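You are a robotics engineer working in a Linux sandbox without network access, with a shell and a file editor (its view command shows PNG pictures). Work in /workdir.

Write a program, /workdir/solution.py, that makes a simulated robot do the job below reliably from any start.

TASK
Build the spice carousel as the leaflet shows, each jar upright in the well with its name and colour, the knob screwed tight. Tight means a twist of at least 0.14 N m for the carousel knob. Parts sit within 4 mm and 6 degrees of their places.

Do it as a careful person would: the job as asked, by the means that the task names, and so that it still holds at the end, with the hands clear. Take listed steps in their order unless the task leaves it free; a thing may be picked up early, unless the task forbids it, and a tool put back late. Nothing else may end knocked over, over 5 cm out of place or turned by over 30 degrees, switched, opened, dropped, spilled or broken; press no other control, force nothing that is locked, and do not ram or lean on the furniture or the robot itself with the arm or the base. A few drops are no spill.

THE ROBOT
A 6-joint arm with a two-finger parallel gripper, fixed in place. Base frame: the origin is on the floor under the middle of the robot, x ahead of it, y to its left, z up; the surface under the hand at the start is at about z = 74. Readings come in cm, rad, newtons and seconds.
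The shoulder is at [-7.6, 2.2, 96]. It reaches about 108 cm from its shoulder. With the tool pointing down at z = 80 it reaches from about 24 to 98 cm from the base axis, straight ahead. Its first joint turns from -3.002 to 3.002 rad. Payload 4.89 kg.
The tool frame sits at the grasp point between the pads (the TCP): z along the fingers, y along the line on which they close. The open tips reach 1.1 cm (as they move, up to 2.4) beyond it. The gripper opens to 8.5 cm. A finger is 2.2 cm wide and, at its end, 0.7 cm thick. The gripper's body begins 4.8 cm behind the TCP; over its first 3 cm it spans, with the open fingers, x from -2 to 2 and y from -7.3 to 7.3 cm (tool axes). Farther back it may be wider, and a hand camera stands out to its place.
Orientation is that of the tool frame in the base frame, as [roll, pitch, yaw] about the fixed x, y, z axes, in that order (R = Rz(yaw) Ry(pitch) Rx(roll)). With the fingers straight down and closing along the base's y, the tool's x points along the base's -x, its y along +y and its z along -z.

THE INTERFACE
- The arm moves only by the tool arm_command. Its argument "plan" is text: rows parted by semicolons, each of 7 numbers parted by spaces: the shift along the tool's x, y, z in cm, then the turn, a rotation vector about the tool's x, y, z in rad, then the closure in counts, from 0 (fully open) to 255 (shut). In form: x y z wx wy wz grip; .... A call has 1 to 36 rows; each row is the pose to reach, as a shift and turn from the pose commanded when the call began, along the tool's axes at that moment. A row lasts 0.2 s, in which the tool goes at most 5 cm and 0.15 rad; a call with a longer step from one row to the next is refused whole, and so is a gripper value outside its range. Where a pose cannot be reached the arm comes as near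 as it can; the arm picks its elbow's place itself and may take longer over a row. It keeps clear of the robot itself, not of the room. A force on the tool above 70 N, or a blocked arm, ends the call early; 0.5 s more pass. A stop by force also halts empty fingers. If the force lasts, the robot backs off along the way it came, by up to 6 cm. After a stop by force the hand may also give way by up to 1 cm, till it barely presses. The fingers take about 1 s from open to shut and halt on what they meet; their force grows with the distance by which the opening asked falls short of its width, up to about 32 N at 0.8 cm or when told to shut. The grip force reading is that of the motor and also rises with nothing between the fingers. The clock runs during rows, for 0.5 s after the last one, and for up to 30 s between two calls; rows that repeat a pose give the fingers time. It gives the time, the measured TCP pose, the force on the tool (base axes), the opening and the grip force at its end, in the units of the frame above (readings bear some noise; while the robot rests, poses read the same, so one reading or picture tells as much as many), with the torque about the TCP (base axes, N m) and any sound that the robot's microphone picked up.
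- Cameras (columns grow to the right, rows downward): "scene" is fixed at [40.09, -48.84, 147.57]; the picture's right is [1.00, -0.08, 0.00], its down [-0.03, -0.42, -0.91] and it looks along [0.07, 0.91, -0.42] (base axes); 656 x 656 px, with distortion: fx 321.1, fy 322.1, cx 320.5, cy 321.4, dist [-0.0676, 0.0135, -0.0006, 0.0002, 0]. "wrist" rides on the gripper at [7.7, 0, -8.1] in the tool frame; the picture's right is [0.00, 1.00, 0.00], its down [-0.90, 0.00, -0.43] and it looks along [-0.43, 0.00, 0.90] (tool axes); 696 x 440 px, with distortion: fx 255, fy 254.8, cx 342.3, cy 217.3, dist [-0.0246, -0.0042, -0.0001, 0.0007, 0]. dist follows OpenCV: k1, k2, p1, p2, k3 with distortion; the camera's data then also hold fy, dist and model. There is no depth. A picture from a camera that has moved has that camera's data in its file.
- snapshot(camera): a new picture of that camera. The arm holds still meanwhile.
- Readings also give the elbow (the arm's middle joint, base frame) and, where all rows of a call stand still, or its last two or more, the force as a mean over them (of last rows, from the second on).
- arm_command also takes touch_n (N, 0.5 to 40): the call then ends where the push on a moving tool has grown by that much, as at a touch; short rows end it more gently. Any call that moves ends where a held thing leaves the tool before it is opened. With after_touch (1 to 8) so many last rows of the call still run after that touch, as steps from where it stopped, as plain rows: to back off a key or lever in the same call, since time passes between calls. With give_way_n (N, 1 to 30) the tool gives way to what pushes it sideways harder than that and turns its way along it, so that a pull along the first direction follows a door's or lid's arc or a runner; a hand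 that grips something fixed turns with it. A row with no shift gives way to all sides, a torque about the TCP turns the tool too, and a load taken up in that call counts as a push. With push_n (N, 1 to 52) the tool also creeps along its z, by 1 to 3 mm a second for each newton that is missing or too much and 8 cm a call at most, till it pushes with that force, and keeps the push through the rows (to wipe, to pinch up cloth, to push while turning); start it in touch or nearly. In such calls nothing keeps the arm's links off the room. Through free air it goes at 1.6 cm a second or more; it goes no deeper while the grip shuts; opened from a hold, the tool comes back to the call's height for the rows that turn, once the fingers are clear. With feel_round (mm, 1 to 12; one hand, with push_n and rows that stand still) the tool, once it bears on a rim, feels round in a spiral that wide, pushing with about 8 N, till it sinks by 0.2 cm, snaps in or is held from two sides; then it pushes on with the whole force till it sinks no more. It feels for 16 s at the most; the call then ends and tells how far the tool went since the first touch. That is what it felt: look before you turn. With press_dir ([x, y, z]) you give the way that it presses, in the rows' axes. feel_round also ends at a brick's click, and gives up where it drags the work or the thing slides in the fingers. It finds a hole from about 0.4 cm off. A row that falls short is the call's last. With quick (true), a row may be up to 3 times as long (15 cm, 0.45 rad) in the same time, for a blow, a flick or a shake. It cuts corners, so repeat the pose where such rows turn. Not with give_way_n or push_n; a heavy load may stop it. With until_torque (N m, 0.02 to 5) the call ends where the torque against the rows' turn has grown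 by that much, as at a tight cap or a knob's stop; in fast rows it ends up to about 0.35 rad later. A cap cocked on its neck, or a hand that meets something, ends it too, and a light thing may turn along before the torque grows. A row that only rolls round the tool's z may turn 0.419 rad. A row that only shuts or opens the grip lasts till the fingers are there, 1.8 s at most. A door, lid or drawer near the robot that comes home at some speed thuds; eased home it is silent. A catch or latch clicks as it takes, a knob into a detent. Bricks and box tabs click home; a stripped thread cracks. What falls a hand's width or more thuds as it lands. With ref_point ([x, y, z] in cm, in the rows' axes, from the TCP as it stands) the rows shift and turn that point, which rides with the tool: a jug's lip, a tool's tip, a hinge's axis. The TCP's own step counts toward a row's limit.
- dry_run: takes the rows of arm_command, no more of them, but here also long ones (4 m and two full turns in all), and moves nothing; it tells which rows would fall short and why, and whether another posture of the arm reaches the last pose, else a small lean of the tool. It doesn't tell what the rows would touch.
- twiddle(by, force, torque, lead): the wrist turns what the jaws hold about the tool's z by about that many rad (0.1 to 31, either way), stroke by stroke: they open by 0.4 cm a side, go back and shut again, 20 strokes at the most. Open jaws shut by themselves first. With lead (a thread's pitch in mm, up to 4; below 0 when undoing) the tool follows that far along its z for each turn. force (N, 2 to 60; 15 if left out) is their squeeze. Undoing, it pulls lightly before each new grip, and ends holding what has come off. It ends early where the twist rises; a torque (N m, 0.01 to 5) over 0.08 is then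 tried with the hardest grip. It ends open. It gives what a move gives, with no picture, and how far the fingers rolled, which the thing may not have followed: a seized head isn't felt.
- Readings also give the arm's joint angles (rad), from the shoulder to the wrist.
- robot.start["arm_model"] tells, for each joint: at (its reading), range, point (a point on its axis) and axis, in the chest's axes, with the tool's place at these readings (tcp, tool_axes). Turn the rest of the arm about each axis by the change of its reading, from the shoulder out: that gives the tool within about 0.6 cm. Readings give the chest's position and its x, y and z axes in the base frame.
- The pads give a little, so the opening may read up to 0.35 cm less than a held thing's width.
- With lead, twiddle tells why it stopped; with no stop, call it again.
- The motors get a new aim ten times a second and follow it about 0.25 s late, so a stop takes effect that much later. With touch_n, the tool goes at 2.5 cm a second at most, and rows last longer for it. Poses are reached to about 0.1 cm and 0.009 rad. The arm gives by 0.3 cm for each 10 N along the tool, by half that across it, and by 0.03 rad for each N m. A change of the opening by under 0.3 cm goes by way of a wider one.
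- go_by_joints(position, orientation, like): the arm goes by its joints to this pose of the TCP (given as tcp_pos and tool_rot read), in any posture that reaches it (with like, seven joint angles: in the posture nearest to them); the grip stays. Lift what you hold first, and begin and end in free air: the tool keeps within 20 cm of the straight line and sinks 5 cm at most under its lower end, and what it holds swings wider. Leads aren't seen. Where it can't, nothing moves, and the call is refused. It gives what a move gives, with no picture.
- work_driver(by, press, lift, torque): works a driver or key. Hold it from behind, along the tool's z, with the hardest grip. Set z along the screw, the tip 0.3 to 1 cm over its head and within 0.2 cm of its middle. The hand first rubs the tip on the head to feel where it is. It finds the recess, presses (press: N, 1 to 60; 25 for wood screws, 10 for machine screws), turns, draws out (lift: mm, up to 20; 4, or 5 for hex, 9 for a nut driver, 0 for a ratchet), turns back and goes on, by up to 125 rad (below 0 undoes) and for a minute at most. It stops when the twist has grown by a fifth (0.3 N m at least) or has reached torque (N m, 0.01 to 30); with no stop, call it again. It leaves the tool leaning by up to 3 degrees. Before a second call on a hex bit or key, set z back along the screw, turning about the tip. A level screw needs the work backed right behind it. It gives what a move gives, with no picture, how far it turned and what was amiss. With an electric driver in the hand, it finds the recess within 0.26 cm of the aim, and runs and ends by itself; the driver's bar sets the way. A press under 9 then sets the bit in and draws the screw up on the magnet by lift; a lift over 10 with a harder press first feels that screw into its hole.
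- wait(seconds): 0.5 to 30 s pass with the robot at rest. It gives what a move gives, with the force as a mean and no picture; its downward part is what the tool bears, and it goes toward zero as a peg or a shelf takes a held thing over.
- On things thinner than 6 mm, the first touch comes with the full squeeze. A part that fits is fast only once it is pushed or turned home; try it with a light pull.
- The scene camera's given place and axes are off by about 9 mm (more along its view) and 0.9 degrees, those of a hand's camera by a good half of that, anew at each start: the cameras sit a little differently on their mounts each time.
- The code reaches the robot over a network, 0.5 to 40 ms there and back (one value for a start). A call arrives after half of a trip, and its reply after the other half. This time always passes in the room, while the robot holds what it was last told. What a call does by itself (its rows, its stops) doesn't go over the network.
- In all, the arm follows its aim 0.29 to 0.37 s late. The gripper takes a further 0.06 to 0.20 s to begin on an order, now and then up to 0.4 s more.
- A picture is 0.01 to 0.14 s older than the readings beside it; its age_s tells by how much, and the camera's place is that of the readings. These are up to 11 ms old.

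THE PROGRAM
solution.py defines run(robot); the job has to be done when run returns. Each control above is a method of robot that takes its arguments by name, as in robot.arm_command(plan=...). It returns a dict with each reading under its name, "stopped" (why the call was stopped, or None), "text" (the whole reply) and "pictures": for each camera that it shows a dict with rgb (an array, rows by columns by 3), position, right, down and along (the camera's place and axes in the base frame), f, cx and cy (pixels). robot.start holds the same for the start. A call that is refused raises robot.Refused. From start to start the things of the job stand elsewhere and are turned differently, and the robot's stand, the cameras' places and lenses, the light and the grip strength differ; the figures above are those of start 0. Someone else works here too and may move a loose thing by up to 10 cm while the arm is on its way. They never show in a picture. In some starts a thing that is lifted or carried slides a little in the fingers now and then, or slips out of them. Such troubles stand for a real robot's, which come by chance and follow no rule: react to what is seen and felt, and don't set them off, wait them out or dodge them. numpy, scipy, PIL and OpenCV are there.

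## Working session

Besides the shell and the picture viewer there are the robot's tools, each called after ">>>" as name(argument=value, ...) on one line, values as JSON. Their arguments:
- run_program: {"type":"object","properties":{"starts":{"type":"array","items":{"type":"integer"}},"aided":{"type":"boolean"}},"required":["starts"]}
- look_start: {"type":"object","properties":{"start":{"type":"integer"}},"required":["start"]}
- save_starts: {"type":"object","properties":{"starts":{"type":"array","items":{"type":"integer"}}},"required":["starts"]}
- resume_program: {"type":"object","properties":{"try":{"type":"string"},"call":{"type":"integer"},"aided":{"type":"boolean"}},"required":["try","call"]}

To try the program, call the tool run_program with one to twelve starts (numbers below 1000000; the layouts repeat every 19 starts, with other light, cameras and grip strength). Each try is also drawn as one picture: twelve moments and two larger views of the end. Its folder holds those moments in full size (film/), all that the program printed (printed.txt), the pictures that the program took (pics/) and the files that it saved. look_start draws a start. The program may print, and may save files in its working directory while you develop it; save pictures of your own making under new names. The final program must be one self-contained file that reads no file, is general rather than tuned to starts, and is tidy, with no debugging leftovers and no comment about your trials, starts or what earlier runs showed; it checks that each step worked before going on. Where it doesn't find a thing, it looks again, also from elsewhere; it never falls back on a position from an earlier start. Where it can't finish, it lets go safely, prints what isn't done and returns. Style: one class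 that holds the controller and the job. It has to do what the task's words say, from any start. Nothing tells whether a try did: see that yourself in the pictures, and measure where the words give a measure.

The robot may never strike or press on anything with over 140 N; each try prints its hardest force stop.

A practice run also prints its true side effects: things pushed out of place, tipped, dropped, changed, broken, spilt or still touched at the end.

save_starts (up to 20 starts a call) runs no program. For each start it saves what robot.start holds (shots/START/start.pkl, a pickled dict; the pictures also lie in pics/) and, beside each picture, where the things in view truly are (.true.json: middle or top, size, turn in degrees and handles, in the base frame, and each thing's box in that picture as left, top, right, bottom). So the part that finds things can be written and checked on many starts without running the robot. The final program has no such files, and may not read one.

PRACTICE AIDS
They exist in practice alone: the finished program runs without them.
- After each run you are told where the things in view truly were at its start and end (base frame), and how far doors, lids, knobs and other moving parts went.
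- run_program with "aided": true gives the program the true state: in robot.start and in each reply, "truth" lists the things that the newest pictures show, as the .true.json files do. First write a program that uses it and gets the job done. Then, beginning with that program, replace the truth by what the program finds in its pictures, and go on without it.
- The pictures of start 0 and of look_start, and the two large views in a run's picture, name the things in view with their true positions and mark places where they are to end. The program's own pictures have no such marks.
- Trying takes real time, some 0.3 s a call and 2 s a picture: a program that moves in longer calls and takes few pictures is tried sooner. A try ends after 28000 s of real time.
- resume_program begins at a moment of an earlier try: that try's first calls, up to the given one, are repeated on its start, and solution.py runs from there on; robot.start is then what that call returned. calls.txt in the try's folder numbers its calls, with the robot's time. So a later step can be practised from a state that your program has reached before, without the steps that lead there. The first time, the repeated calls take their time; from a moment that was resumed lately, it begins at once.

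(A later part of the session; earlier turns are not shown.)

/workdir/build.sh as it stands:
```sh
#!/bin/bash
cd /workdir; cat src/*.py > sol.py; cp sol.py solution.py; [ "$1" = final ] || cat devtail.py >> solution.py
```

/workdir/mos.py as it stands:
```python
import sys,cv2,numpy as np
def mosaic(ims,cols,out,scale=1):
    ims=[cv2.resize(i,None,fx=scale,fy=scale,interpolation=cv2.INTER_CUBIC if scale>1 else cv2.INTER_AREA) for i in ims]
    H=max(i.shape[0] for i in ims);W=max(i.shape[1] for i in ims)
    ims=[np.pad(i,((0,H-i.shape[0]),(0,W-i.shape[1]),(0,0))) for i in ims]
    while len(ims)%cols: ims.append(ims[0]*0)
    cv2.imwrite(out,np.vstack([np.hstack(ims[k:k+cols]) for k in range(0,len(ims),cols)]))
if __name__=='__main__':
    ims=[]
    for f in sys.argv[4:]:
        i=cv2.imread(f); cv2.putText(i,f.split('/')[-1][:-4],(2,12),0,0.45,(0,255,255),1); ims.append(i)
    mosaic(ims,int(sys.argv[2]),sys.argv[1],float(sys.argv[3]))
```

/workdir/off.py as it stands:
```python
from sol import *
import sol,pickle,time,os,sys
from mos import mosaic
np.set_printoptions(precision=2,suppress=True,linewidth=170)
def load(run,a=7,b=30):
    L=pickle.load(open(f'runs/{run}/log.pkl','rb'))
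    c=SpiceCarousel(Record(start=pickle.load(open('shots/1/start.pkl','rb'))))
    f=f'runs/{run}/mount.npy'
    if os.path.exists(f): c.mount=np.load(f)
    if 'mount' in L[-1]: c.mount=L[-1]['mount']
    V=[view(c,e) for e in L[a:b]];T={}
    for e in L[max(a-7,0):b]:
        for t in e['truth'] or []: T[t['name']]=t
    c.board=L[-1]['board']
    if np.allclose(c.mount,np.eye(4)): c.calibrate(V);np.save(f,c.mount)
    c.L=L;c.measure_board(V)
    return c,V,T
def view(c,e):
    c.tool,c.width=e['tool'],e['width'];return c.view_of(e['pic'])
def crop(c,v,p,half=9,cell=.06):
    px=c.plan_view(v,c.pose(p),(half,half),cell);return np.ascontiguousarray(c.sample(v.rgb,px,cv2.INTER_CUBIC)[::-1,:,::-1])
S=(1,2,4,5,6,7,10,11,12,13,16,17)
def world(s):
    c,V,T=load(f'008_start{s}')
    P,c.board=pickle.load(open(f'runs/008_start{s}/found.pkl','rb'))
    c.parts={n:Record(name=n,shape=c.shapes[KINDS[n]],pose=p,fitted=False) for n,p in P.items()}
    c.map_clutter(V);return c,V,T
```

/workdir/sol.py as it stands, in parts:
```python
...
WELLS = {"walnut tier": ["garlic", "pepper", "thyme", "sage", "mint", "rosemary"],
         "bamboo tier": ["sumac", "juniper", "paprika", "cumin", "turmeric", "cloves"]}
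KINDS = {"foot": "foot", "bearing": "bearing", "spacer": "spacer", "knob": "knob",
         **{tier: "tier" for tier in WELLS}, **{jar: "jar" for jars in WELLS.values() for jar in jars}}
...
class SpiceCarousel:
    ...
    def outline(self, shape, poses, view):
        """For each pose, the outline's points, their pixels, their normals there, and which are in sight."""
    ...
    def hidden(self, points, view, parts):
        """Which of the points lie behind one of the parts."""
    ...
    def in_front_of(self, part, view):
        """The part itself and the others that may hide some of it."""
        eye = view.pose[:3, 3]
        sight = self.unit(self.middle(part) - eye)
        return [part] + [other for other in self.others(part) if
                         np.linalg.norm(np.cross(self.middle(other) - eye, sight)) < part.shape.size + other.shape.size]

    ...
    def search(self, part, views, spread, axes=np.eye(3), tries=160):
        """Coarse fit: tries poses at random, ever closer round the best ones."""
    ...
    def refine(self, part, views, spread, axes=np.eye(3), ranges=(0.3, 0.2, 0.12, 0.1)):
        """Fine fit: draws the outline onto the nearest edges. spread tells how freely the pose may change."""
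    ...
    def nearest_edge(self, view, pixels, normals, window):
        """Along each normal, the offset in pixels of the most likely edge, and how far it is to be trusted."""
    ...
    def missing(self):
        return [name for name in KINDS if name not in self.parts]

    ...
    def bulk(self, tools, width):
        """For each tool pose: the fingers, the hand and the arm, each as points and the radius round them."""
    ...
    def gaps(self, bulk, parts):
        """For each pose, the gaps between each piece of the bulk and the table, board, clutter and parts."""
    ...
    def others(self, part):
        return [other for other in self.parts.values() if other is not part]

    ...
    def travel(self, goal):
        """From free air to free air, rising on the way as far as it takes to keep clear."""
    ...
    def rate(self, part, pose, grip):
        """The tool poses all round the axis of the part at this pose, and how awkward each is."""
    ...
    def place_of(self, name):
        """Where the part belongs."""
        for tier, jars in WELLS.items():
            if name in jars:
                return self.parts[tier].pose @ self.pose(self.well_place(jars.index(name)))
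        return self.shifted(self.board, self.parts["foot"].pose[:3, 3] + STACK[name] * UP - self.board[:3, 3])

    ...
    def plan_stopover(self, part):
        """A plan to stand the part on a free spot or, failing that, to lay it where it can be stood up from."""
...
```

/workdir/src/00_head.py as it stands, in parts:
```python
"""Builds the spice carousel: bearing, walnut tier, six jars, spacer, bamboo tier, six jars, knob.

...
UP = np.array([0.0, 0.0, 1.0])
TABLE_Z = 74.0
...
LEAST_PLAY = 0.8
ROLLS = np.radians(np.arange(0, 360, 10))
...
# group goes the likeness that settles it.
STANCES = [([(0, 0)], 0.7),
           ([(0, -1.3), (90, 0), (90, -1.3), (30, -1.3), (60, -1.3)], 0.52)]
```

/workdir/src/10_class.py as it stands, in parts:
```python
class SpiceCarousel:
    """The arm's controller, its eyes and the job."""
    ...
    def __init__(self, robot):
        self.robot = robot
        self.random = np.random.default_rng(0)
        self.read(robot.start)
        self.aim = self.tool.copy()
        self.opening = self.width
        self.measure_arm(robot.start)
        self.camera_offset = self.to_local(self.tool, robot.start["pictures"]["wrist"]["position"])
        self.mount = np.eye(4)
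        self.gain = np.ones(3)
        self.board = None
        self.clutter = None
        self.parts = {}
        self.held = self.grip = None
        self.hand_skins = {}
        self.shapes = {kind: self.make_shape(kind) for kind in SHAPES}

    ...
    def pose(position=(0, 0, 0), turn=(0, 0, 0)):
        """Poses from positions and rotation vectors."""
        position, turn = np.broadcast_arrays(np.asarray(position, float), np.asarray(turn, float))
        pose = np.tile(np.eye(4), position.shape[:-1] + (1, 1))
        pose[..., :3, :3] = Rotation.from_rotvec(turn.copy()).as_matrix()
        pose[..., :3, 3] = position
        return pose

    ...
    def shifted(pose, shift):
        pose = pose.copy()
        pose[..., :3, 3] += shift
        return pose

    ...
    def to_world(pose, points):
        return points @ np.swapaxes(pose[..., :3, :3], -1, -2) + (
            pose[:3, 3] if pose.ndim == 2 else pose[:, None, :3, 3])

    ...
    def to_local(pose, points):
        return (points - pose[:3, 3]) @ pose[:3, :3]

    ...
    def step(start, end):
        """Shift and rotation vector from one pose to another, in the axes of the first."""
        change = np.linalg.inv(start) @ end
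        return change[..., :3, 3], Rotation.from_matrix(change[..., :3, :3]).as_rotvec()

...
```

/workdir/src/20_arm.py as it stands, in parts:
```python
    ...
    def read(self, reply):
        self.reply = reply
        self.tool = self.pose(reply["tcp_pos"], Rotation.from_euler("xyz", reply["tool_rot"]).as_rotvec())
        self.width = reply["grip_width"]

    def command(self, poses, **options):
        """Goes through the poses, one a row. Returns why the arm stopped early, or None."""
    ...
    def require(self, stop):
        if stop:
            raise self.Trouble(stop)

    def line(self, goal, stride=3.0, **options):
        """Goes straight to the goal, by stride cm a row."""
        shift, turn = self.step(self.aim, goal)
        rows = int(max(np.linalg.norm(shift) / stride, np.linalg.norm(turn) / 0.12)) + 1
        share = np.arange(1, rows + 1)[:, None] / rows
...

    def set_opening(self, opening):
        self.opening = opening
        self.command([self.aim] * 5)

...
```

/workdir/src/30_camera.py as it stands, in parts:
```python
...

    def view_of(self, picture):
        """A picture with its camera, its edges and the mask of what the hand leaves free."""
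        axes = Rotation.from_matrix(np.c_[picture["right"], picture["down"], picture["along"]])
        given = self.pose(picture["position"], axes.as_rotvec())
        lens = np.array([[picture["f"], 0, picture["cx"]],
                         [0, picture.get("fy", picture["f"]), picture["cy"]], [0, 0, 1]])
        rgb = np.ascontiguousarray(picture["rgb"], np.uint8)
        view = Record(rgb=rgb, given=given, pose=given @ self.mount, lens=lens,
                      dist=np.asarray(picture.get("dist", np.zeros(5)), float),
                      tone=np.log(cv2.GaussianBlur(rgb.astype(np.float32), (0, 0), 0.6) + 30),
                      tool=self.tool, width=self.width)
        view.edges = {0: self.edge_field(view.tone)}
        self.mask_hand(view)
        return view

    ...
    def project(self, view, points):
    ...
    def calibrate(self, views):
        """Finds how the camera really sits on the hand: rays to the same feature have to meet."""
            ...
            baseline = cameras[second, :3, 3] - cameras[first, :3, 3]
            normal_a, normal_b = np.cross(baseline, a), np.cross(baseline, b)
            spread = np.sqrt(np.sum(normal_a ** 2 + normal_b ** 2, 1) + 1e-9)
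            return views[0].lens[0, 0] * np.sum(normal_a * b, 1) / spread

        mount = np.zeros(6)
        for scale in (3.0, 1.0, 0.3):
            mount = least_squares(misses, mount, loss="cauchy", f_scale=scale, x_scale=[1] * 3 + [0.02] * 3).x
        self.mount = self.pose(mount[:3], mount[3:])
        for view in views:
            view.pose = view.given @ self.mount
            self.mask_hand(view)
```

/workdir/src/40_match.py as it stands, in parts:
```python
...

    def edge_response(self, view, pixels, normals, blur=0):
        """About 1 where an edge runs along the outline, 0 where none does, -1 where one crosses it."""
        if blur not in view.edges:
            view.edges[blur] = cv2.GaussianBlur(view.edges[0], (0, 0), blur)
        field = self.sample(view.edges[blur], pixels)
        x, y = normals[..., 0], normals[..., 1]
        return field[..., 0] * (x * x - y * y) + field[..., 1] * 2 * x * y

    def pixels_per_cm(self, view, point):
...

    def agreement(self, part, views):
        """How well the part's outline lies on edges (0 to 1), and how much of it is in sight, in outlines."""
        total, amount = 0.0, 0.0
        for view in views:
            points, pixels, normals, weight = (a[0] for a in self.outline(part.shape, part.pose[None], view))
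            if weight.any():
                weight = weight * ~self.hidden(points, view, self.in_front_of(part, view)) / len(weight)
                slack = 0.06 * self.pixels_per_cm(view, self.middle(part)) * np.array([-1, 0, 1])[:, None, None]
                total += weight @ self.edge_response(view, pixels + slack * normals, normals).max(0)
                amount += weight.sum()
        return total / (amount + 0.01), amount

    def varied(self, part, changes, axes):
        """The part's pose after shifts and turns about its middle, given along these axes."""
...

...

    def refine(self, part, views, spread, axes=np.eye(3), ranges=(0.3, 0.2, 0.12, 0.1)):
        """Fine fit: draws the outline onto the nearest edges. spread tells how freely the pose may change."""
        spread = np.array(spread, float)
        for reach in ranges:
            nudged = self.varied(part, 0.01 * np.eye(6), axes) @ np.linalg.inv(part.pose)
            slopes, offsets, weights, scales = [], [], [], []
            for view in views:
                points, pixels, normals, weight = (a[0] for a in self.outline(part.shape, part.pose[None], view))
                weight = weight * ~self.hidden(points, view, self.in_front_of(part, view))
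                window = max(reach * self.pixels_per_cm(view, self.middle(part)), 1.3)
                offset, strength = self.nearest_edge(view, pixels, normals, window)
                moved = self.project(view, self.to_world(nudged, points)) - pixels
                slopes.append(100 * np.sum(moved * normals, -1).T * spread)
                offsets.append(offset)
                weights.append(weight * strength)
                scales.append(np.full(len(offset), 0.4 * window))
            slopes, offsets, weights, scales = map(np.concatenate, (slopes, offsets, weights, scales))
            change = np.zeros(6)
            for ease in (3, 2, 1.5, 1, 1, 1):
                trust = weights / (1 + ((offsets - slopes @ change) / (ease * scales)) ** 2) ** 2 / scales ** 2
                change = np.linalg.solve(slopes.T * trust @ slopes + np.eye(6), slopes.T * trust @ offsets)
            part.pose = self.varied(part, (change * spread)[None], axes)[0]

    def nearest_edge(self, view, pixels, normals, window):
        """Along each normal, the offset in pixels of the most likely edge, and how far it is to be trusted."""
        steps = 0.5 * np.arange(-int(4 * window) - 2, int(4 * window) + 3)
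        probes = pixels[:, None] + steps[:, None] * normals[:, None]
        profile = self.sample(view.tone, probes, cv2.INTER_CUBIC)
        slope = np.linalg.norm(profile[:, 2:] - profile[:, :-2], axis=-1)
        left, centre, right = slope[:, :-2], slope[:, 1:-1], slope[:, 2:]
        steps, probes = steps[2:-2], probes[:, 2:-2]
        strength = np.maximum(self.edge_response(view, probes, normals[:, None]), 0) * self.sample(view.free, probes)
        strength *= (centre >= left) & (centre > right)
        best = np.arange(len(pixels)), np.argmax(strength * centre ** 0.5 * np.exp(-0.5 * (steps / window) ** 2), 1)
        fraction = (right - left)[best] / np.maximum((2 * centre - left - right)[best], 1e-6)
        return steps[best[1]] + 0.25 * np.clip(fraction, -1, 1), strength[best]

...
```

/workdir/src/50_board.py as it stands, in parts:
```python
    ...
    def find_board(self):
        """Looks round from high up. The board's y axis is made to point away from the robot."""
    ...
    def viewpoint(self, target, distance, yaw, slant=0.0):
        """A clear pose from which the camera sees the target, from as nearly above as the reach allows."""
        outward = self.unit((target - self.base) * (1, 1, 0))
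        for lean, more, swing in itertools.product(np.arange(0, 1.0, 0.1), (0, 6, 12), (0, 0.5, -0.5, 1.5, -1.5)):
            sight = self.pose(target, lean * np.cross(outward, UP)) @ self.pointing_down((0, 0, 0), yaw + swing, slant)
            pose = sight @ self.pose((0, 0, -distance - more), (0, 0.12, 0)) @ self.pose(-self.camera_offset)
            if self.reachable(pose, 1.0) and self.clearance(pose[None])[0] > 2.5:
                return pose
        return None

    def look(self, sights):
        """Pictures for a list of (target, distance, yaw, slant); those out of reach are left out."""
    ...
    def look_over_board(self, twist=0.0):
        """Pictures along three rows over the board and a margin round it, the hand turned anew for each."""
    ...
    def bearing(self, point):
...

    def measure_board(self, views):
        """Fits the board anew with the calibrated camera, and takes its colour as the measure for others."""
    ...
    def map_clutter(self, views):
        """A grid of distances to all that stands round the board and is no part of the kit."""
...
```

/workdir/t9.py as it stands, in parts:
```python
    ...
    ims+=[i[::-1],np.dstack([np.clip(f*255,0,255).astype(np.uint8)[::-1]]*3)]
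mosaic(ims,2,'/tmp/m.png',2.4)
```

```bash
cd /workdir && cat > src/70_hand.py <<'E'

    # ------------------------------------------------------------------ keeping track

    def survey(self):
        self.find_board()
        views = self.look_over_board()
        middle = self.to_world(self.board, np.array([-20.0, 0, 0]))
        views += self.look([(middle, 36, self.bearing(middle) + yaw, slant)
                            for yaw, slant in ((2.6, 0), (1.3, 0.45), (0, -0.4), (-1.3, 0.45), (-2.6, 0))])
        self.calibrate(views)
        self.measure_board(views)
        self.find(views)
        self.map_clutter(views)
        self.find_missing()

    def look_round(self, point, distance):
        return self.look([(point, distance, self.bearing(point) + yaw, slant)
                          for yaw, slant in ((-1.2, 0.45), (-0.6, 0.0), (0, 0.45), (1.2, 0.45), (0.6, -0.3))])

    def find_missing(self, near=None):
        """Looks for the parts that are not known, first round a point and then all over."""
        if self.missing() and near is not None:
            self.find(self.look_round(near, 34))
        for twist in (0.6, -0.6):
            if self.missing():
                self.find(self.look_over_board(twist))
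        if self.missing():
            raise self.Trouble("cannot find " + ", ".join(self.missing()))

    def follow(self, part, views):
        """Fits a part anew close to where it was. Returns whether it is there."""
        standing = abs(part.pose[2, 2]) > 0.9999 and not part.fitted
        tilt = 0 if standing or part.name == "foot" else 0.03
        spread = np.array([0.15, 0.15, 0.01 if standing else 0.05, tilt, tilt, 0.05 * (part.shape.kind == "tier")])
        before = part.pose
        for boldness in (0, 1, 3):
            part.pose = before
            if boldness:
                self.search(part, views, boldness * spread)
            self.refine(part, views, spread)
            if self.agreement(part, views)[0] > 0.5:
                return True
        part.pose = before
        return False

    def check_surroundings(self, view):
        """Forgets the loose parts nearby that the picture should show and does not."""
        for part in list(self.parts.values()):
            if part is not self.held and not part.fitted and np.linalg.norm(self.middle(part) - view.pose[:3, 3]) < 32:
                agreement, amount = self.agreement(part, [view])
                if amount > 0.35 and agreement < 0.25 and not self.follow(part, [view]):
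                    self.lose(part, f"the {part.name} is not where it was")

    def lose(self, part, why):
        self.parts.pop(part.name, None)
        self.last_seen = self.middle(part) * (1, 1, 0) + (TABLE_Z + 4) * UP
        raise self.Trouble(why)

    # ------------------------------------------------------------------ handling

    def take(self, part, plan):
        """Comes down on the part, looking at it on the way, grips it and lifts it."""
        rise = self.rise(part.shape, part.pose)
        grip = np.linalg.inv(part.pose) @ plan.tool
        crowding = {play: np.exp(-3 * self.gaps(self.bulk(plan.tool[None], part.shape.width + play), self.others(part))).sum()
                    for play in (LEAST_PLAY, 1.3, 2.0)}
        self.opening = part.shape.width + min(crowding, key=lambda play: crowding[play] - 0.2 * play)
        self.travel(self.shifted(plan.tool, rise * UP))
        views = []
        for height in (rise, 3.0):
            self.require(self.line(self.shifted(part.pose @ grip, height * UP), 1.0, touch_n=6))
            views.append(self.snap())
            if not (self.follow(part, views[-1:]) and self.follow(part, views)):
                self.lose(part, f"the {part.name} is not where it was")
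            self.check_surroundings(views[-1])
        self.require(self.line(part.pose @ grip, 0.4, touch_n=4))
        self.set_opening(0.0)
        self.held, self.grip = part, np.linalg.inv(part.pose) @ self.tool
        if abs(self.width + 0.1 - part.shape.width) > 0.45:
            raise self.Trouble(f"the fingers did not close on the {part.name}")
        self.require(self.line(self.shifted(self.aim, 1.5 * UP), 0.4))
        self.require(self.line(self.shifted(self.aim, (rise - 1.5) * UP), 1.5))

    def gauge_held(self, view):
        """Measures how the part sits between the pads."""
        part = self.held
        part.pose = self.tool @ np.linalg.inv(self.grip)
        axes = self.tool[:3, :3]
        for boldness in (0, 1, 3):
            if boldness:
                self.search(part, [view], boldness * np.array([0.2, 0.02, 0.2, 0.003, 0.06, 0.01]), axes)
            self.refine(part, [view], (0.2, 0.1, 0.2, 0.01, 0.05, 0.03), axes)
            if self.agreement(part, [view])[0] > 0.45:
                self.grip = np.linalg.inv(part.pose) @ self.tool
                return
        raise self.Trouble(f"the {part.name} is not seen in the hand")

    def put(self, goal_of):
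        """Carries the held part to its goal, sets it down and lets go."""
        part = self.held
        self.gauge_held(self.snap())
        tools, costs = self.rate(part, goal_of(), self.grip)
        roll = self.pose(turn=ROLLS[0 if part.shape.kind == "tier" else costs.argmin()] * UP)
        rise = self.rise(part.shape, goal_of())
        self.travel(self.shifted(goal_of() @ roll @ self.grip, rise * UP))
        for height in (rise, rise - 0.8 if rise > 8.6 or part.name in ("bamboo tier", "knob") else 1.8):
            self.require(self.line(self.shifted(goal_of() @ roll @ self.grip, height * UP), 1.0, touch_n=6))
            view = self.snap()
            self.gauge_held(view)
            self.follow_carousel([view])
        self.require(self.line(self.shifted(goal_of() @ roll @ self.grip, height * UP), 0.1))
        tool = goal_of() @ roll @ self.grip
        self.require(self.line(self.shifted(tool, (2.1 if part.name == "knob" else 0.3) * UP), 0.3, touch_n=5))
        self.line(self.shifted(tool, -0.3 * UP), 0.05, touch_n=2.5)
        if part.name == "knob":
            return
        self.let_go(rise)

    def let_go(self, rise):
        part = self.held
        part.pose = self.tool @ np.linalg.inv(self.grip)
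        self.set_opening(part.shape.width + LEAST_PLAY)
        self.held = None
        self.require(self.line(self.shifted(self.aim, 3 * UP), 0.8))
        self.require(self.line(self.shifted(self.aim, (rise - 3) * UP), 2.0))

    def follow_carousel(self, views):
        for name, jars in WELLS.items():
            if self.parts[name].fitted and not all(self.parts[jar].fitted for jar in jars):
                self.follow(self.parts[name], views)
                for jar in jars:
                    if self.parts[jar].fitted:
                        self.parts[jar].pose = self.place_of(jar)

    def fit(self, name):
        for _ in range(3):
            part = self.parts[name]
            plan = self.plan(part, [(0, self.place_of(name))])
            if plan.cost < 4.5:
                break
            plan = self.plan_stopover(part)
            self.take(part, plan)
            self.put(lambda: plan.goal)
        self.take(part, plan)
        self.put(lambda: self.place_of(name))
        if name != "knob":
            view = self.snap()
            self.follow_carousel([view])
            part.fitted = True
            self.follow(part, [view])

    def run(self):
        self.survey()
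        self.parts["foot"].fitted = True
        for name in ["bearing", "walnut tier", *WELLS["walnut tier"], "spacer", "bamboo tier", *WELLS["bamboo tier"], "knob"]:
            self.fit(name)
        for _ in range(3):
            self.read(self.robot.twiddle(by=20, lead=1.25, torque=0.2))
            print(self.reply["text"])
E
cat > devtail.py <<'E'


# ---- dev wrapper
import pickle as _pk, time as _tm, traceback as _tb
np.set_printoptions(precision=2,suppress=True,linewidth=200)
_F=open('trace.txt','w')
def _p(*a): print(*a,file=_F,flush=True)
class _Rob:
    def __init__(s,r): s.r=r;s.start=r.start;s.Refused=r.Refused;s.n=0
    def __getattr__(s,k):
        def f(**kw):
            o=getattr(s.r,k)(**kw);s.n+=1
            if k!='snapshot':
                _p(f"  #{s.n} {k[:4]}",kw.get('plan','').count(';')+1,{a:b for a,b in kw.items() if a!='plan'} or '','t',o['time_s'],o['tcp_pos'],'F',o['contact_force'],'w',o['grip_width'],o['stopped'] or '')
                if k=='twiddle' or 'feel_round' in kw or 'sound' in o['text'] or 'heard' in o['text']: _p('     TEXT',[l for l in o['text'].split('\n') if l.split(':')[0] not in ('time_s','tcp_pos','tool_rot','contact_force','grip_width','gripper_force','joint angles','elbow','chest position','chest axes')])
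            return o
        return f
class _Dev(SpiceCarousel):
    log=[];T={}
    def snap(self):
        r=self.robot.snapshot(camera="wrist"); p=r["pictures"]["wrist"]
        self.T={t['name']:t for t in r.get('truth') or []}
        q=dict(p);q['rgb']=cv2.imencode('.jpg',np.asarray(p['rgb']),[1,97,7,0x111111])[1]
        self.log.append(dict(pic=q,tool=self.tool,width=self.width,truth=r.get('truth'),board=self.board,mount=self.mount,gain=self.gain,call=self.robot.n,
            parts={n:(x.pose,x.fitted) for n,x in self.parts.items()},held=self.held and self.held.name,grip=self.grip))
        _p(f"  #{self.robot.n} snap {len(self.log)-1}")
        return self.view_of(p)
    def err(self,part,views):
        t=[t for k,t in self.T.items() if part.name in k];a,m=self.agreement(part,views)
        return f"{part.name} a{a:.2f} m{m:.2f} at {self.middle(part)} tilt {np.degrees(np.arccos(min(part.pose[2,2],1))):.1f}"+(f" yaw {np.degrees(np.arctan2(part.pose[1,0],part.pose[0,0])):.1f}" if 'tier' in part.name else '')+(f" err {self.middle(part)-t[0]['centre']} T{t[0]['tilt']}" if t else '')
    def follow(self,part,views,*a,**k):
        r=super().follow(part,views,*a,**k);_p('    follow',r,self.err(part,views));return r
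    def gauge_held(self,view):
        g=np.linalg.inv(self.grip)
        try: return super().gauge_held(view)
        finally:
            h=np.linalg.inv(self.grip);_p('    gauge',self.err(self.held,[view]),'d',h[:3,3]-g[:3,3],np.degrees(h[:3,2]-g[:3,2]))
    def take(self,part,plan):
        g=np.linalg.inv(part.pose)@plan.tool
        _p('TAKE',part.name,f"cost {plan.cost:.1f} lean {np.degrees(np.arccos(np.clip(-g[2,2],-1,1))):.0f} tilt {np.degrees(np.arccos(min(1,-plan.tool[2,2]))):.0f} goal {plan.goal[:3,3]} {plan.goal[:3,2]}");return super().take(part,plan)
    def find(self,views,*a,**k):
        m=self.missing();r=super().find(views,*a,**k)
        _p('FIND',[(n,round(float(self.parts[n].likeness),2),self.middle(self.parts[n]).round(1).tolist(),round(float(self.parts[n].pose[2,2]),2)) for n in m if n in self.parts],'missing',self.missing());return r
    class Trouble(Exception):
        def __init__(s,m): super().__init__(m);_p('TROUBLE',m)
def run(robot):
    c=_Dev(_Rob(robot));t=_tm.time()
    try: c.run()
    except Exception: _p(_tb.format_exc());print(_tb.format_exc()[-400:])
    finally: _pk.dump(c.log,open('log.pkl','wb'));_p('END real',round(_tm.time()-t),'cpu',round(_tm.process_time()))
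E
python - <<'E'
s=open('off.py').read()
s=s.replace("    c.tool,c.width=e['tool'],e['width'];return c.view_of(e['pic'])","    p=dict(e['pic'])\n    if np.ndim(p['rgb'])<3: p['rgb']=cv2.imdecode(p['rgb'],1)\n    c.tool,c.width=e['tool'],e['width'];return c.view_of(p)")
open('off.py','w').write(s)
E
sed -i 's/STANCES = \[(\[(0, 0)\], 0.7)/STANCES = [([(0, 0)], 0.63)/' src/00_head.py
./build.sh
```

```text
(no output)
```

>>> run_program(starts=[0], aided=true)

```text
start 0: the program ran to its end; ended at 117 s after 77 calls; force stops 0; side effects: carousel ring is still touched; picture: runs/009_start0/film.png
truly, at the start (base frame, cm): carousel foot middle [41.0, 57.0, 85.3], turned 0.0 degrees; brass bearing middle [29.4, 38.1, 76.0], turned 119.0 degrees; spacer tube middle [68.6, 52.4, 78.8], turned 137.0 degrees; thyme jar middle [51.2, 72.1, 78.9], turned -23.0 degrees; sage jar middle [72.6, 36.7, 78.9], turned -86.0 degrees; mint jar middle [73.9, 51.8, 78.9], turned -173.0 degrees; rosemary jar middle [29.6, 49.9, 78.9], turned -93.0 degrees; garlic jar middle [64.1, 62.3, 78.9], turned 29.0 degrees; pepper jar middle [63.2, 36.6, 78.9], turned 5.0 degrees; walnut tier middle [17.5, 44.8, 77.4], turned 0.0 degrees; paprika jar middle [30.5, 68.2, 78.9], turned 16.0 degrees; cumin jar middle [72.3, 70.9, 78.9], turned -70.0 degrees; turmeric jar middle [47.7, 44.1, 78.9], turned -60.0 degrees; cloves jar middle [56.1, 37.9, 78.9], turned -143.0 degrees; sumac jar middle [71.2, 62.3, 78.9], turned -165.0 degrees; juniper jar middle [65.6, 72.5, 78.9], turned 158.0 degrees
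truly, at the end (base frame, cm): carousel foot middle [41.0, 57.0, 85.3], turned 0.0 degrees; brass bearing middle [41.0, 57.0, 94.5], turned 109.0 degrees; spacer tube middle [68.6, 52.4, 78.8], turned 137.0 degrees; thyme jar middle [51.2, 72.1, 78.9], turned -23.0 degrees; sage jar middle [72.6, 36.7, 78.9], turned -86.0 degrees; mint jar middle [73.9, 51.8, 78.9], turned -173.0 degrees; rosemary jar middle [29.6, 49.9, 78.9], turned -93.0 degrees; garlic jar middle [64.1, 62.3, 78.9], turned 29.0 degrees; pepper jar middle [63.2, 36.6, 78.9], turned 5.0 degrees; walnut tier middle [17.5, 44.8, 77.4], turned 0.0 degrees; paprika jar middle [30.5, 68.2, 78.9], turned 16.0 degrees; cumin jar middle [72.3, 70.9, 78.9], turned -70.0 degrees; turmeric jar middle [47.7, 44.1, 78.9], turned -60.0 degrees; cloves jar middle [56.1, 37.9, 78.9], turned -143.0 degrees; sumac jar middle [71.2, 62.3, 78.9], turned -165.0 degrees; juniper jar middle [65.6, 72.5, 78.9], turned 158.0 degrees
e == "knob" else 0.3) * UP), 0.3, touch_n=5))
    ~~~~~~~~~~~~^^^^^^^^^^^^^^^^^^^^^^^^^^^^^^^^^^^^^^^^^^^^^^^^^^^^^^^^^^^^^^^^^^^^^^^^^^^^^^^^^^^^^^^^^^^
  File "solution.py", line 232, in require
    raise self.Trouble(stop)
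<run_path>._Dev.Trouble: stopped in row 8: the force on the tool changed by as much as was asked; the commanded pose now lies on the row's line, as far along as the tool got
```

```bash
cd /workdir && grep -v snap runs/009_start0/trace.txt | tail -n +31 | cut -c1-220 | head -40
cat > ov.py <<'E'
# usage: ov.py run i j k ... : overlays the believed parts (state at the NEXT snap if i has suffix n) on snaps
from off import *
def state(run,i,L=None):
    L=L or pickle.load(open(f'runs/{run}/log.pkl','rb'))
    c=SpiceCarousel(Record(start=pickle.load(open('shots/1/start.pkl','rb'))))
    e=L[i];c.mount,c.board,c.gain,c.grip=L[-1]['mount'],L[-1]['board'],L[-1]['gain'],e['grip'];c.L=L
    c.parts={n:Record(name=n,shape=c.shapes[KINDS[n]],pose=p,fitted=f) for n,(p,f) in e['parts'].items()}
    v=view(c,e);c.aim=c.tool;c.opening=c.width
    if e['held']: c.held=c.parts[e['held']];c.held.pose=c.tool@np.linalg.inv(c.grip)
    return c,v
def draw(c,v,parts=None):
    im=np.ascontiguousarray(v.rgb[...,::-1])
    for p in parts or c.parts.values():
        pt,px,n,w=(a[0] for a in c.outline(p.shape,p.pose[None],v));w=w*~c.hidden(pt,v,c.in_front_of(p,v))
        for q in px[w>.3]: cv2.circle(im,tuple((q*16).astype(int).tolist()),10,(0,255,0) if p is c.held else (255,0,255),-1,cv2.LINE_AA,4)
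    return im
if __name__=='__main__':
    L=pickle.load(open(f'runs/{sys.argv[1]}/log.pkl','rb'))
    mosaic([cv2.putText(draw(*state(sys.argv[1],int(i),L)),i,(3,15),0,.5,(0,0,255),2) for i in sys.argv[2:]],2,'/tmp/m.png')
E
python ov.py 009_start0 31 32 33 34
```

```text
FIND [('foot', 0.92, [41.0, 57.0, 85.2], 1.0), ('bearing', 0.88, [29.4, 38.1, 76.0], 1.0), ('spacer', 0.83, [68.6, 52.4, 78.8], 1.0), ('knob', 0.91, [52.6, 60.1, 78.5], 1.0), ('walnut tier', 0.92, [17.5, 44.9, 77.4], 1.0
TAKE bearing cost 3.4 lean 40 tilt 40 goal [41.04 57.   76.43] [0. 0. 1.]
  #61 arm_ 27  t 96.9 [29.58, 37.24, 86.56] F [-0.3, -0.2, 0.6] w 5.31 
  #62 arm_ 1 {'touch_n': 6} t 97.8 [29.58, 37.21, 86.47] F [-0.1, 0.3, -0.2] w 5.31 
    follow True bearing a0.93 m0.63 at [29.43 38.33 76.  ] tilt 0.0 err [0.03 0.23 0.  ] T0
    follow True bearing a0.93 m0.63 at [29.44 38.33 76.01] tilt 0.0 err [0.04 0.23 0.01] T0
  #64 arm_ 6 {'touch_n': 6} t 100.7 [29.63, 37.48, 81.1] F [0.0, -0.4, 0.1] w 5.31 
    follow True bearing a0.92 m0.64 at [29.39 38.4  76.02] tilt 0.0 err [-0.01  0.3   0.02] T0
    follow True bearing a0.93 m1.27 at [29.44 38.3  76.04] tilt 0.0 err [0.04 0.2  0.04] T0
  #66 arm_ 8 {'touch_n': 4} t 103.1 [29.57, 37.41, 78.12] F [-1.3, 0.5, 0.0] w 5.31 
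  #67 arm_ 5  t 105.4 [29.54, 37.41, 78.13] F [-0.1, -1.3, -0.4] w 3.41 
  #68 arm_ 4  t 106.9 [29.58, 37.41, 79.54] F [0.3, -0.8, -1.1] w 3.41 
  #69 arm_ 5  t 108.6 [29.44, 37.33, 86.55] F [0.4, 0.6, -0.6] w 3.41 
    gauge bearing a0.87 m0.47 at [29.36 37.96 84.61] tilt 0.9 err [ 0.06 -0.04  0.21] T0 d [ 0.11  0.02 -0.29] [-0.65  0.28  0.56]
  #71 arm_ 13  t 112.0 [41.08, 56.37, 99.15] F [0.1, -0.1, -1.3] w 3.41 
  #72 arm_ 1 {'touch_n': 6} t 112.9 [41.09, 56.35, 99.16] F [-0.8, 0.4, -1.1] w 3.41 
    gauge bearing a0.89 m0.47 at [41.09 57.03 97.23] tilt 0.2 err [-0.01 -0.07  0.13] T1 d [-0.01  0.03  0.01] [-0.05 -0.15  0.04]
  #74 arm_ 1 {'touch_n': 6} t 114.0 [41.08, 56.36, 98.2] F [-0.6, -0.2, -1.3] w 3.41 
    gauge bearing a0.90 m0.48 at [41.09 57.09 96.26] tilt 0.1 err [-0.01 -0.01  0.16] T1 d [-0.03 -0.01  0.04] [-0.03  0.03  0.03]
  #76 arm_ 1  t 115.0 [41.06, 56.27, 98.18] F [0.9, 0.5, -0.7] w 3.41 
  #77 arm_ 36 {'touch_n': 5} t 117.1 [41.05, 56.27, 96.57] F [0.1, 0.4, -1.0] w 3.41 stopped in row 8: the force on the tool changed by as much as was asked; the commanded pose now lies on the row's line, as far along as
TROUBLE stopped in row 8: the force on the tool changed by as much as was asked; the commanded pose now lies on the row's line, as far along as the tool got
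Traceback (most recent call last):
  File "solution.py", line 1167, in run
    try: c.run()
         ~~~~~^^
  File "solution.py", line 1112, in run
    self.fit(name)
    ~~~~~~~~^^^^^^
  File "solution.py", line 1101, in fit
    self.put(lambda: self.place_of(name))
    ~~~~~~~~^^^^^^^^^^^^^^^^^^^^^^^^^^^^^
  File "solution.py", line 1069, in put
    self.require(self.line(self.shifted(tool, (2.1 if part.name == "knob" else 0.3) * UP), 0.3, touch_n=5))
    ~~~~~~~~~~~~^^^^^^^^^^^^^^^^^^^^^^^^^^^^^^^^^^^^^^^^^^^^^^^^^^^^^^^^^^^^^^^^^^^^^^^^^^^^^^^^^^^^^^^^^^^
  File "solution.py", line 232, in require
    raise self.Trouble(stop)
<run_path>._Dev.Trouble: stopped in row 8: the force on the tool changed by as much as was asked; the commanded pose now lies on the row's line, as far along as the tool got

END real 84 cpu 11
```

View /tmp/m.png

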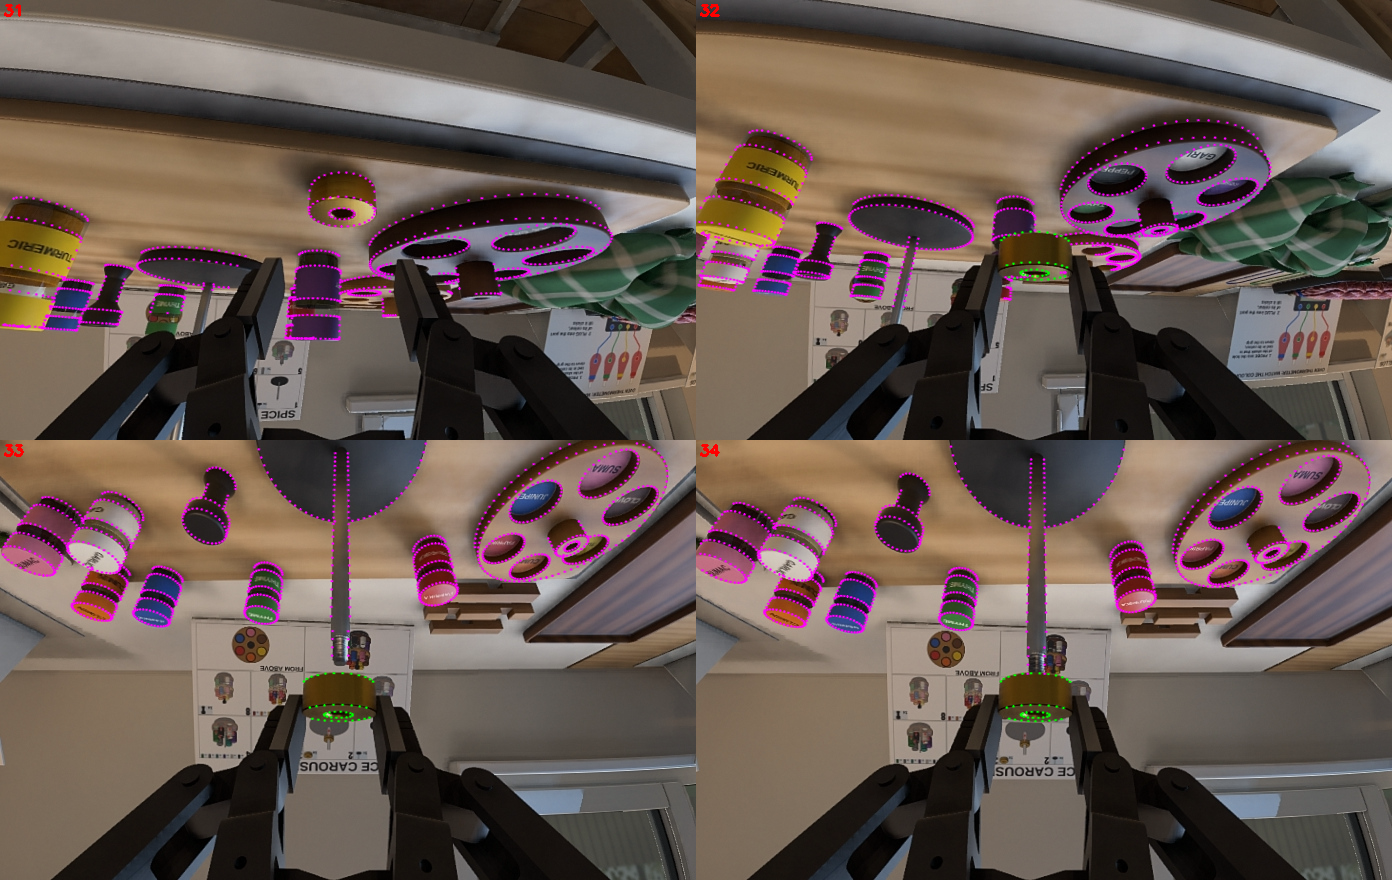

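```bash
cd /workdir && cat > t11.py <<'E'
from ov import *
run=sys.argv[1]
c,v=state(run,30);L=c.L;print(c.step(np.eye(4),c.mount))
T={t['name']:t for e in L[:30] for t in e['truth']}
E=[]
for n,p in list(c.parts.items()):
    t=[t for k,t in T.items() if n in k]
    if t: E.append(c.middle(p)-t[0]['centre']);p.pose=c.shifted(p.pose,-E[-1])
    else: del c.parts[n]
print(np.mean(E,0),np.std(E,0))
def camfit(v):
    for reach in (2.5,2,1.5,1.3):
        A=[];B=[];W=[]
        for p in c.parts.values():
            if p.name=='bearing':continue
            pt,px,n,w=(a[0] for a in c.outline(p.shape,p.pose[None],v));w=w*~c.hidden(pt,v,c.in_front_of(p,v))
            o,st=c.nearest_edge(v,px,n,reach);P=v.pose;J=[]
            for d in np.eye(6)*.003:
                v.pose=P@c.pose(d[:3],d[3:]);J.append(np.sum((c.project(v,pt)-px)*n,1)/.003)
            v.pose=P;A.append(np.array(J).T);B.append(o);W.append(w*st)
        A,B,W=map(np.concatenate,(A,B,W));x=np.zeros(6)
        for k in range(5):
            w=W/(1+((B-A@x)/(.4*reach))**2)**2;x=np.linalg.solve(A.T*w@A+np.eye(6),A.T*w@B)
        v.pose=v.pose@c.pose(x[:3],x[3:])
    return w.sum()
for i in range(7,len(L)):
    v=view(c,L[i]);P=v.pose.copy();n=camfit(v)
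    print(i,int(n),v.tool[:3,3],v.tool[:3,2],'world',P[:3,3]-v.pose[:3,3],'tool',(P[:3,3]-v.pose[:3,3])@v.tool[:3,:3],np.degrees(c.step(v.pose,P)[1]))
E
python t11.py 009_start0
```

```text
(array([0.22, 0.19, 0.36]), array([ 0.01, -0.  , -0.01]))
[ 0.04  0.02 -0.03] [0.02 0.02 0.03]
7 297 [ 11.86  42.03 104.56] [-0.11 -0.02 -0.99] world [0.17 0.28 0.12] tool [-0.2   0.24 -0.14] [ 0.4  -0.32 -0.05]
8 492 [ 25.9   39.36 104.38] [-0.12  0.02 -0.99] world [ 0.14  0.03 -0.03] tool [-0.14  0.05  0.01] [ 0.17 -0.02  0.06]
9 649 [ 39.4   37.   104.35] [-0.11  0.05 -0.99] world [ 0.19 -0.04 -0.01] tool [-0.19  0.04 -0.01] [0.22 0.   0.06]
10 505 [ 52.61  35.53 104.09] [-0.1   0.07 -0.99] world [ 0.17 -0.04  0.02] tool [-0.15  0.07 -0.04] [ 0.23 -0.04  0.03]
11 327 [ 65.98  34.57 104.32] [-0.08  0.08 -0.99] world [ 0.16 -0.09  0.04] tool [-0.17  0.04 -0.06] [ 0.22  0.   -0.02]
12 131 [ 79.48  33.64 104.22] [-0.07  0.09 -0.99] world [-0.04 -0.14  0.03] tool [-0.08 -0.12 -0.04] [0.02 0.18 0.16]
13 620 [ 69.15  58.01 104.06] [ 0.16 -0.03 -0.99] world [-0.05  0.16  0.02] tool [-0.16 -0.06 -0.03] [0.23 0.01 0.02]
14 654 [ 56.88  59.39 104.25] [ 0.09 -0.08 -0.99] world [-0.12  0.19  0.01] tool [-0.21 -0.05 -0.04] [0.36 0.04 0.02]
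15 570 [ 51.11  61.07 104.29] [-0.06 -0.1  -0.99] world [0.19 0.16 0.01] tool [-0.24 -0.08 -0.04] [0.34 0.1  0.04]
16 640 [ 35.95  62.24 104.26] [-0.04 -0.11 -0.99] world [0.13 0.15 0.02] tool [-0.18 -0.07 -0.04] [0.23 0.07 0.02]
17 616 [ 20.63  62.73 104.31] [-0.02 -0.12 -0.99] world [ 0.11  0.26 -0.01] tool [-0.27 -0.07 -0.02] [0.27 0.03 0.08]
18 351 [  5.15  63.04 104.44] [ 0.01 -0.12 -0.99] world [ 0.05  0.24 -0.1 ] tool [-0.24 -0.08  0.07] [ 0.24 -0.03  0.08]
19 119 [ -0.38  73.09 104.33] [ 0.12 -0.01 -0.99] world [ 0.32  0.08 -0.34] tool [ 0.27 -0.1   0.37] [ 0.11 -0.03  0.66]
20 234 [ 13.79  73.81 104.61] [ 0.12 -0.03 -0.99] world [-0.31  0.06  0.  ] tool [-0.31  0.02 -0.04] [ 0.55 -0.09 -0.04]
21 301 [ 28.07  74.71 104.12] [ 0.1  -0.05 -0.99] world [-0.17  0.14 -0.05] tool [-0.22 -0.05  0.02] [0.45 0.03 0.09]
22 371 [ 42.65  75.12 104.2 ] [ 0.09 -0.07 -0.99] world [-0.13  0.09  0.02] tool [-0.15  0.   -0.04] [ 0.27 -0.06 -0.01]
23 529 [ 53.96  70.44 103.81] [ 0.18  0.05 -0.98] world [-0.09  0.05  0.01] tool [-0.09 -0.03 -0.02] [0.23 0.01 0.04]
24 430 [ 65.97  68.92 103.47] [ 0.25  0.09 -0.96] world [-0.11  0.06  0.02] tool [-0.12 -0.03 -0.04] [ 0.28 -0.    0.01]
25 341 [ 15.98  50.76 102.35] [ 0.09  0.08 -0.99] world [-0.12 -0.17  0.04] tool [-0.2   0.04 -0.07] [ 0.44 -0.13  0.04]
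26 267 [ 25.72  52.19 102.52] [-0.28  0.17 -0.95] world [-0.23  0.04 -0.02] tool [-0.2   0.08  0.09] [ 0.31 -0.28 -0.06]
27 332 [  2.81  61.49 103.34] [ 0.47 -0.16 -0.87] world [-0.12  0.35 -0.21] tool [-0.3  -0.29  0.06] [0.46 0.3  0.15]
28 696 [ 14.89  55.24 102.3 ] [ 0.33  0.   -0.95] world [0.21 0.09 0.02] tool [-0.2   0.09  0.05] [ 0.23 -0.11 -0.01]
29 602 [ 22.42  48.75 102.2 ] [-0.03  0.11 -0.99] world [ 0.08 -0.1  -0.03] tool [-0.12  0.05  0.01] [0.22 0.   0.04]
30 431 [29.58 37.21 86.47] [-0.11  0.64 -0.76] world [0.04 0.14 0.19] tool [-0.23 -0.06 -0.06] [ 0.21 -0.04 -0.  ]
31 253 [29.63 37.48 81.1 ] [-0.11  0.63 -0.77] world [0.   0.13 0.15] tool [-0.19 -0.02 -0.03] [ 0.15 -0.01  0.04]
32 396 [29.44 37.33 86.55] [-0.11  0.63 -0.77] world [0.01 0.15 0.17] tool [-0.22 -0.04 -0.03] [ 0.28 -0.07 -0.01]
33 357 [41.09 56.35 99.16] [-0.    0.65 -0.76] world [0.03 0.19 0.16] tool [-0.25 -0.03  0.  ] [ 0.35 -0.09 -0.03]
34 349 [41.08 56.36 98.2 ] [-0.    0.65 -0.76] world [0.02 0.21 0.15] tool [-0.25 -0.01  0.02] [ 0.35 -0.12 -0.03]
```

```bash
cd /workdir && cat > d.py <<'E'
from ov import *
c,v=state('009_start0',30);L=c.L
V=[view(c,e) for e in L]
for W in (V[7:30],V[:30],V[7:],V):
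    c.calibrate(W);a,b=c.step(np.eye(4),c.mount);print(a,np.degrees(b),c.to_local(W[0].tool,W[0].pose[:3,3]))
E
python d.py
```

```text
[0.15 0.09 0.35] [ 0.71 -0.16 -0.59] [ 7.43  0.18 -7.86]
[ 0.3  -0.02  0.33] [ 0.54 -0.32 -0.64] [ 7.56  0.25 -7.85]
[0.18 0.19 0.36] [ 0.84 -0.18 -0.62] [ 7.34  0.21 -7.89]
[ 0.12 -0.01  0.35] [ 0.57 -0.14 -0.57] [ 7.54  0.07 -7.84]
```

```bash
cd /workdir && python - <<'E'
s=open('src/40_match.py').read()
a=s.index('    def refine(');b=s.index('    def nearest_edge(')
s=s[:a]+'''    def refine(self, part, views, spread, axes=np.eye(3)):
        """Fine fit: draws the outline onto the nearest edges. spread tells how freely the pose may change."""
        for reach in (0.3, 0.2, 0.12, 0.1):
            nudges = self.varied(part, NUDGE * np.diag(spread), axes) @ np.linalg.inv(part.pose)
            change = self.best_change([self.edge_offsets(part, view, reach, nudges) for view in views])
            part.pose = self.varied(part, (change * spread)[None], axes)[0]

    def refine_mount(self, views):
        """Fits the camera's seat on the hand together with the places of all parts."""
        parts = list(self.parts.values())
        spread, mount_spread = np.array([0.3, 0.3, 0.3, 0, 0, 0.01]), np.array([0.3, 0.3, 0.3, 0.01, 0.01, 0.01])
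        camera_nudges = self.pose(*np.hsplit(-NUDGE * np.diag(mount_spread), 2))
        for reach in (0.3, 0.2, 0.12, 0.1):
            terms = []
            for (index, part), view in itertools.product(enumerate(parts), views):
                nudges = np.vstack([self.varied(part, NUDGE * np.diag(spread), np.eye(3)) @ np.linalg.inv(part.pose),
                                    view.pose @ camera_nudges @ np.linalg.inv(view.pose)])
                slopes, *rest = self.edge_offsets(part, view, reach, nudges)
                wide = np.zeros((len(slopes), len(parts) + 1, 6))
                wide[:, [index, -1]] = slopes.reshape(-1, 2, 6)
                terms.append((wide.reshape(-1, 6 * len(parts) + 6), *rest))
            *changes, mount_change = self.best_change(terms).reshape(-1, 6)
            for part, change in zip(parts, changes):
                part.pose = self.varied(part, (change * spread)[None], np.eye(3))[0]
            self.set_mount(self.mount @ self.pose(*np.hsplit(mount_change * mount_spread, 2)), views)

    def edge_offsets(self, part, view, reach, nudges):
        """For the outline's points in sight: how each nudge moves them, how far off the edge is, weight, scale."""
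        points, pixels, normals, weight = self.visible_outline(part, view)
        window = max(reach * self.pixels_per_cm(view, self.middle(part)), 1.3)
        offset, strength = self.nearest_edge(view, pixels, normals, window)
        slopes = np.sum((self.project(view, self.to_world(nudges, points)) - pixels) * normals, -1).T / NUDGE
        used = weight * strength > 0.01
        return slopes[used], offset[used], (weight * strength)[used], np.full(used.sum(), 0.4 * window)

    @staticmethod
    def best_change(terms):
        """Solves for the change that explains the offsets, heeding stray ones little."""
        slopes, offsets, weights, scales = map(np.concatenate, zip(*terms))
        change = np.zeros(slopes.shape[1])
        for ease in (3, 2, 1.5, 1, 1, 1):
            trust = weights / (1 + ((offsets - slopes @ change) / (ease * scales)) ** 2) ** 2 / scales ** 2
            change = np.linalg.solve(slopes.T * trust @ slopes + np.eye(len(change)), slopes.T * trust @ offsets)
        return change

'''+s[b:]
s=s.replace('''    def edge_response(''','''    def visible_outline(self, part, view):
        points, pixels, normals, weight = (a[0] for a in self.outline(part.shape, part.pose[None], view))
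        if weight.any():
            weight = weight * ~self.hidden(points, view, self.in_front_of(part, view))
        return points, pixels, normals, weight

    def edge_response(''')
a=s.index('            points, pixels, normals, weight = (a[0] for a in self.outline(part.shape, part.pose[None], view))\n            if weight.any():\n                weight')
b=s.index('        return total / (amount + 0.01), amount')
s=s[:a]+'''            _, pixels, normals, weight = self.visible_outline(part, view)
            slack = 0.06 * self.pixels_per_cm(view, self.middle(part)) * np.array([-1, 0, 1])[:, None, None]
            total += np.mean(weight * self.edge_response(view, pixels + slack * normals, normals).max(0))
            amount += weight.mean()
'''+s[b:]
open('src/40_match.py','w').write(s)
s=open('src/30_camera.py').read()
s=s.replace('''        self.mount = self.pose(mount[:3], mount[3:])
        for view in views:''','''        self.set_mount(self.pose(mount[:3], mount[3:]), views)

    def set_mount(self, mount, views):
        self.mount = mount
        for view in views:''')
open('src/30_camera.py','w').write(s)
s=open('src/00_head.py').read()
s=s.replace('LEAST_PLAY','NUDGE = 0.1\nLEAST_PLAY',1)
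open('src/00_head.py','w').write(s)
E
./build.sh
cat > d.py <<'E'
from ov import *
for sel in (range(7,30),range(30),range(7,35),range(35),range(7,25)):
    c,v=state('009_start0',30);L=c.L;del c.parts['bearing']
    W=[view(c,L[i]) for i in sel];t=time.time()
    c.refine_mount(W);a,b=c.step(np.eye(4),c.mount)
    T={t['name']:t for e in L[:30] for t in e['truth']}
    E=[c.middle(p)-t['centre'] for n,p in c.parts.items() for k,t in T.items() if n in k]
    print(a,np.degrees(b),c.to_local(W[0].tool,W[0].pose[:3,3]),np.mean(E,0),round(time.time()-t,1))
E
python d.py
```

```text
[0.25 0.03 0.28] [ 0.59 -0.28 -0.63] [ 7.52  0.28 -7.9 ] [0.04 0.01 0.01] 1.9
[0.24 0.02 0.27] [ 0.57 -0.27 -0.63] [ 7.55  0.19 -7.92] [0.05 0.02 0.01] 2.2
[0.24 0.01 0.27] [ 0.57 -0.26 -0.62] [ 7.53  0.27 -7.9 ] [0.04 0.01 0.03] 2.0
[0.23 0.01 0.27] [ 0.56 -0.26 -0.62] [ 7.56  0.18 -7.91] [0.04 0.01 0.04] 2.6
[0.25 0.04 0.23] [ 0.59 -0.29 -0.63] [ 7.52  0.28 -7.96] [0.05 0.01 0.07] 1.2
```

```bash
cd /workdir && python - <<'E'
s=open('src/30_camera.py').read()
s=s.replace('''    def view_of(self, picture):
        """A picture with its camera, its edges and the mask of what the hand leaves free."""
        axes = Rotation.from_matrix(np.c_[picture["right"], picture["down"], picture["along"]])
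        given = self.pose(picture["position"], axes.as_rotvec())
''','''    def camera_pose(self, picture):
        axes = Rotation.from_matrix(np.c_[picture["right"], picture["down"], picture["along"]])
        return self.pose(picture["position"], axes.as_rotvec())

    def view_of(self, picture):
        """A picture with its camera, its edges and the mask of what the hand leaves free."""
        given = self.camera_pose(picture)
        self.tool = given @ np.linalg.inv(self.camera_seat)
''')
open('src/30_camera.py','w').write(s)
s=open('src/10_class.py').read()
s=s.replace('self.camera_offset = self.to_local(self.tool, robot.start["pictures"]["wrist"]["position"])','self.camera_seat = np.linalg.inv(self.tool) @ self.camera_pose(robot.start["pictures"]["wrist"])')
open('src/10_class.py','w').write(s)
s=open('src/50_board.py').read()
s=s.replace('-self.camera_offset','-self.camera_seat[:3, 3]')
open('src/50_board.py','w').write(s)
s=open('src/70_hand.py').read()
s=s.replace('''        self.map_clutter(views)
''','''        self.map_clutter(views)
        self.refine_mount(views + self.look_round(middle, 22))
''')
s=s.replace('''        self.require(self.line(self.shifted(tool, (2.1 if part.name == "knob" else 0.3) * UP), 0.3, touch_n=5))
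''','''        for attempt in range(6):
            if not self.line(self.shifted(tool, (2.1 if part.name == "knob" else 0.3) * UP), 0.3, touch_n=5):
                break
            self.gauge_held(self.snap())
            tool = goal_of() @ roll @ self.grip
            self.line(self.shifted(tool, (self.tool[2, 3] - tool[2, 3] + 0.3) * UP), 0.1)
        else:
            raise self.Trouble("does not go down")
''')
s=s.replace('''        self.line(self.shifted(tool, -0.3 * UP), 0.05, touch_n=2.5)''','''        self.line(self.shifted(tool, -0.3 * UP), 0.05, touch_n=2.5)
        self.snap()''')
open('src/70_hand.py','w').write(s)
s=open('devtail.py').read()
s=s.replace("    def err(self","""    def command(self,poses,**k):
        r=super().command(poses,**k);_F.seek(_F.tell()-1);_p(' off',self.tool[:3,3]-poses[-1][:3,3],f"{np.degrees(np.linalg.norm(self.step(self.tool,poses[-1])[1])):.1f}");return r
    def err(self""").replace("o['stopped'] or ''","(o['stopped'] or '').replace('the force on the tool changed by as much as was asked','TOUCH').split('; the commanded')[0]")
open('devtail.py','w').write(s)
E
./build.sh
```

```text
(no output)
```

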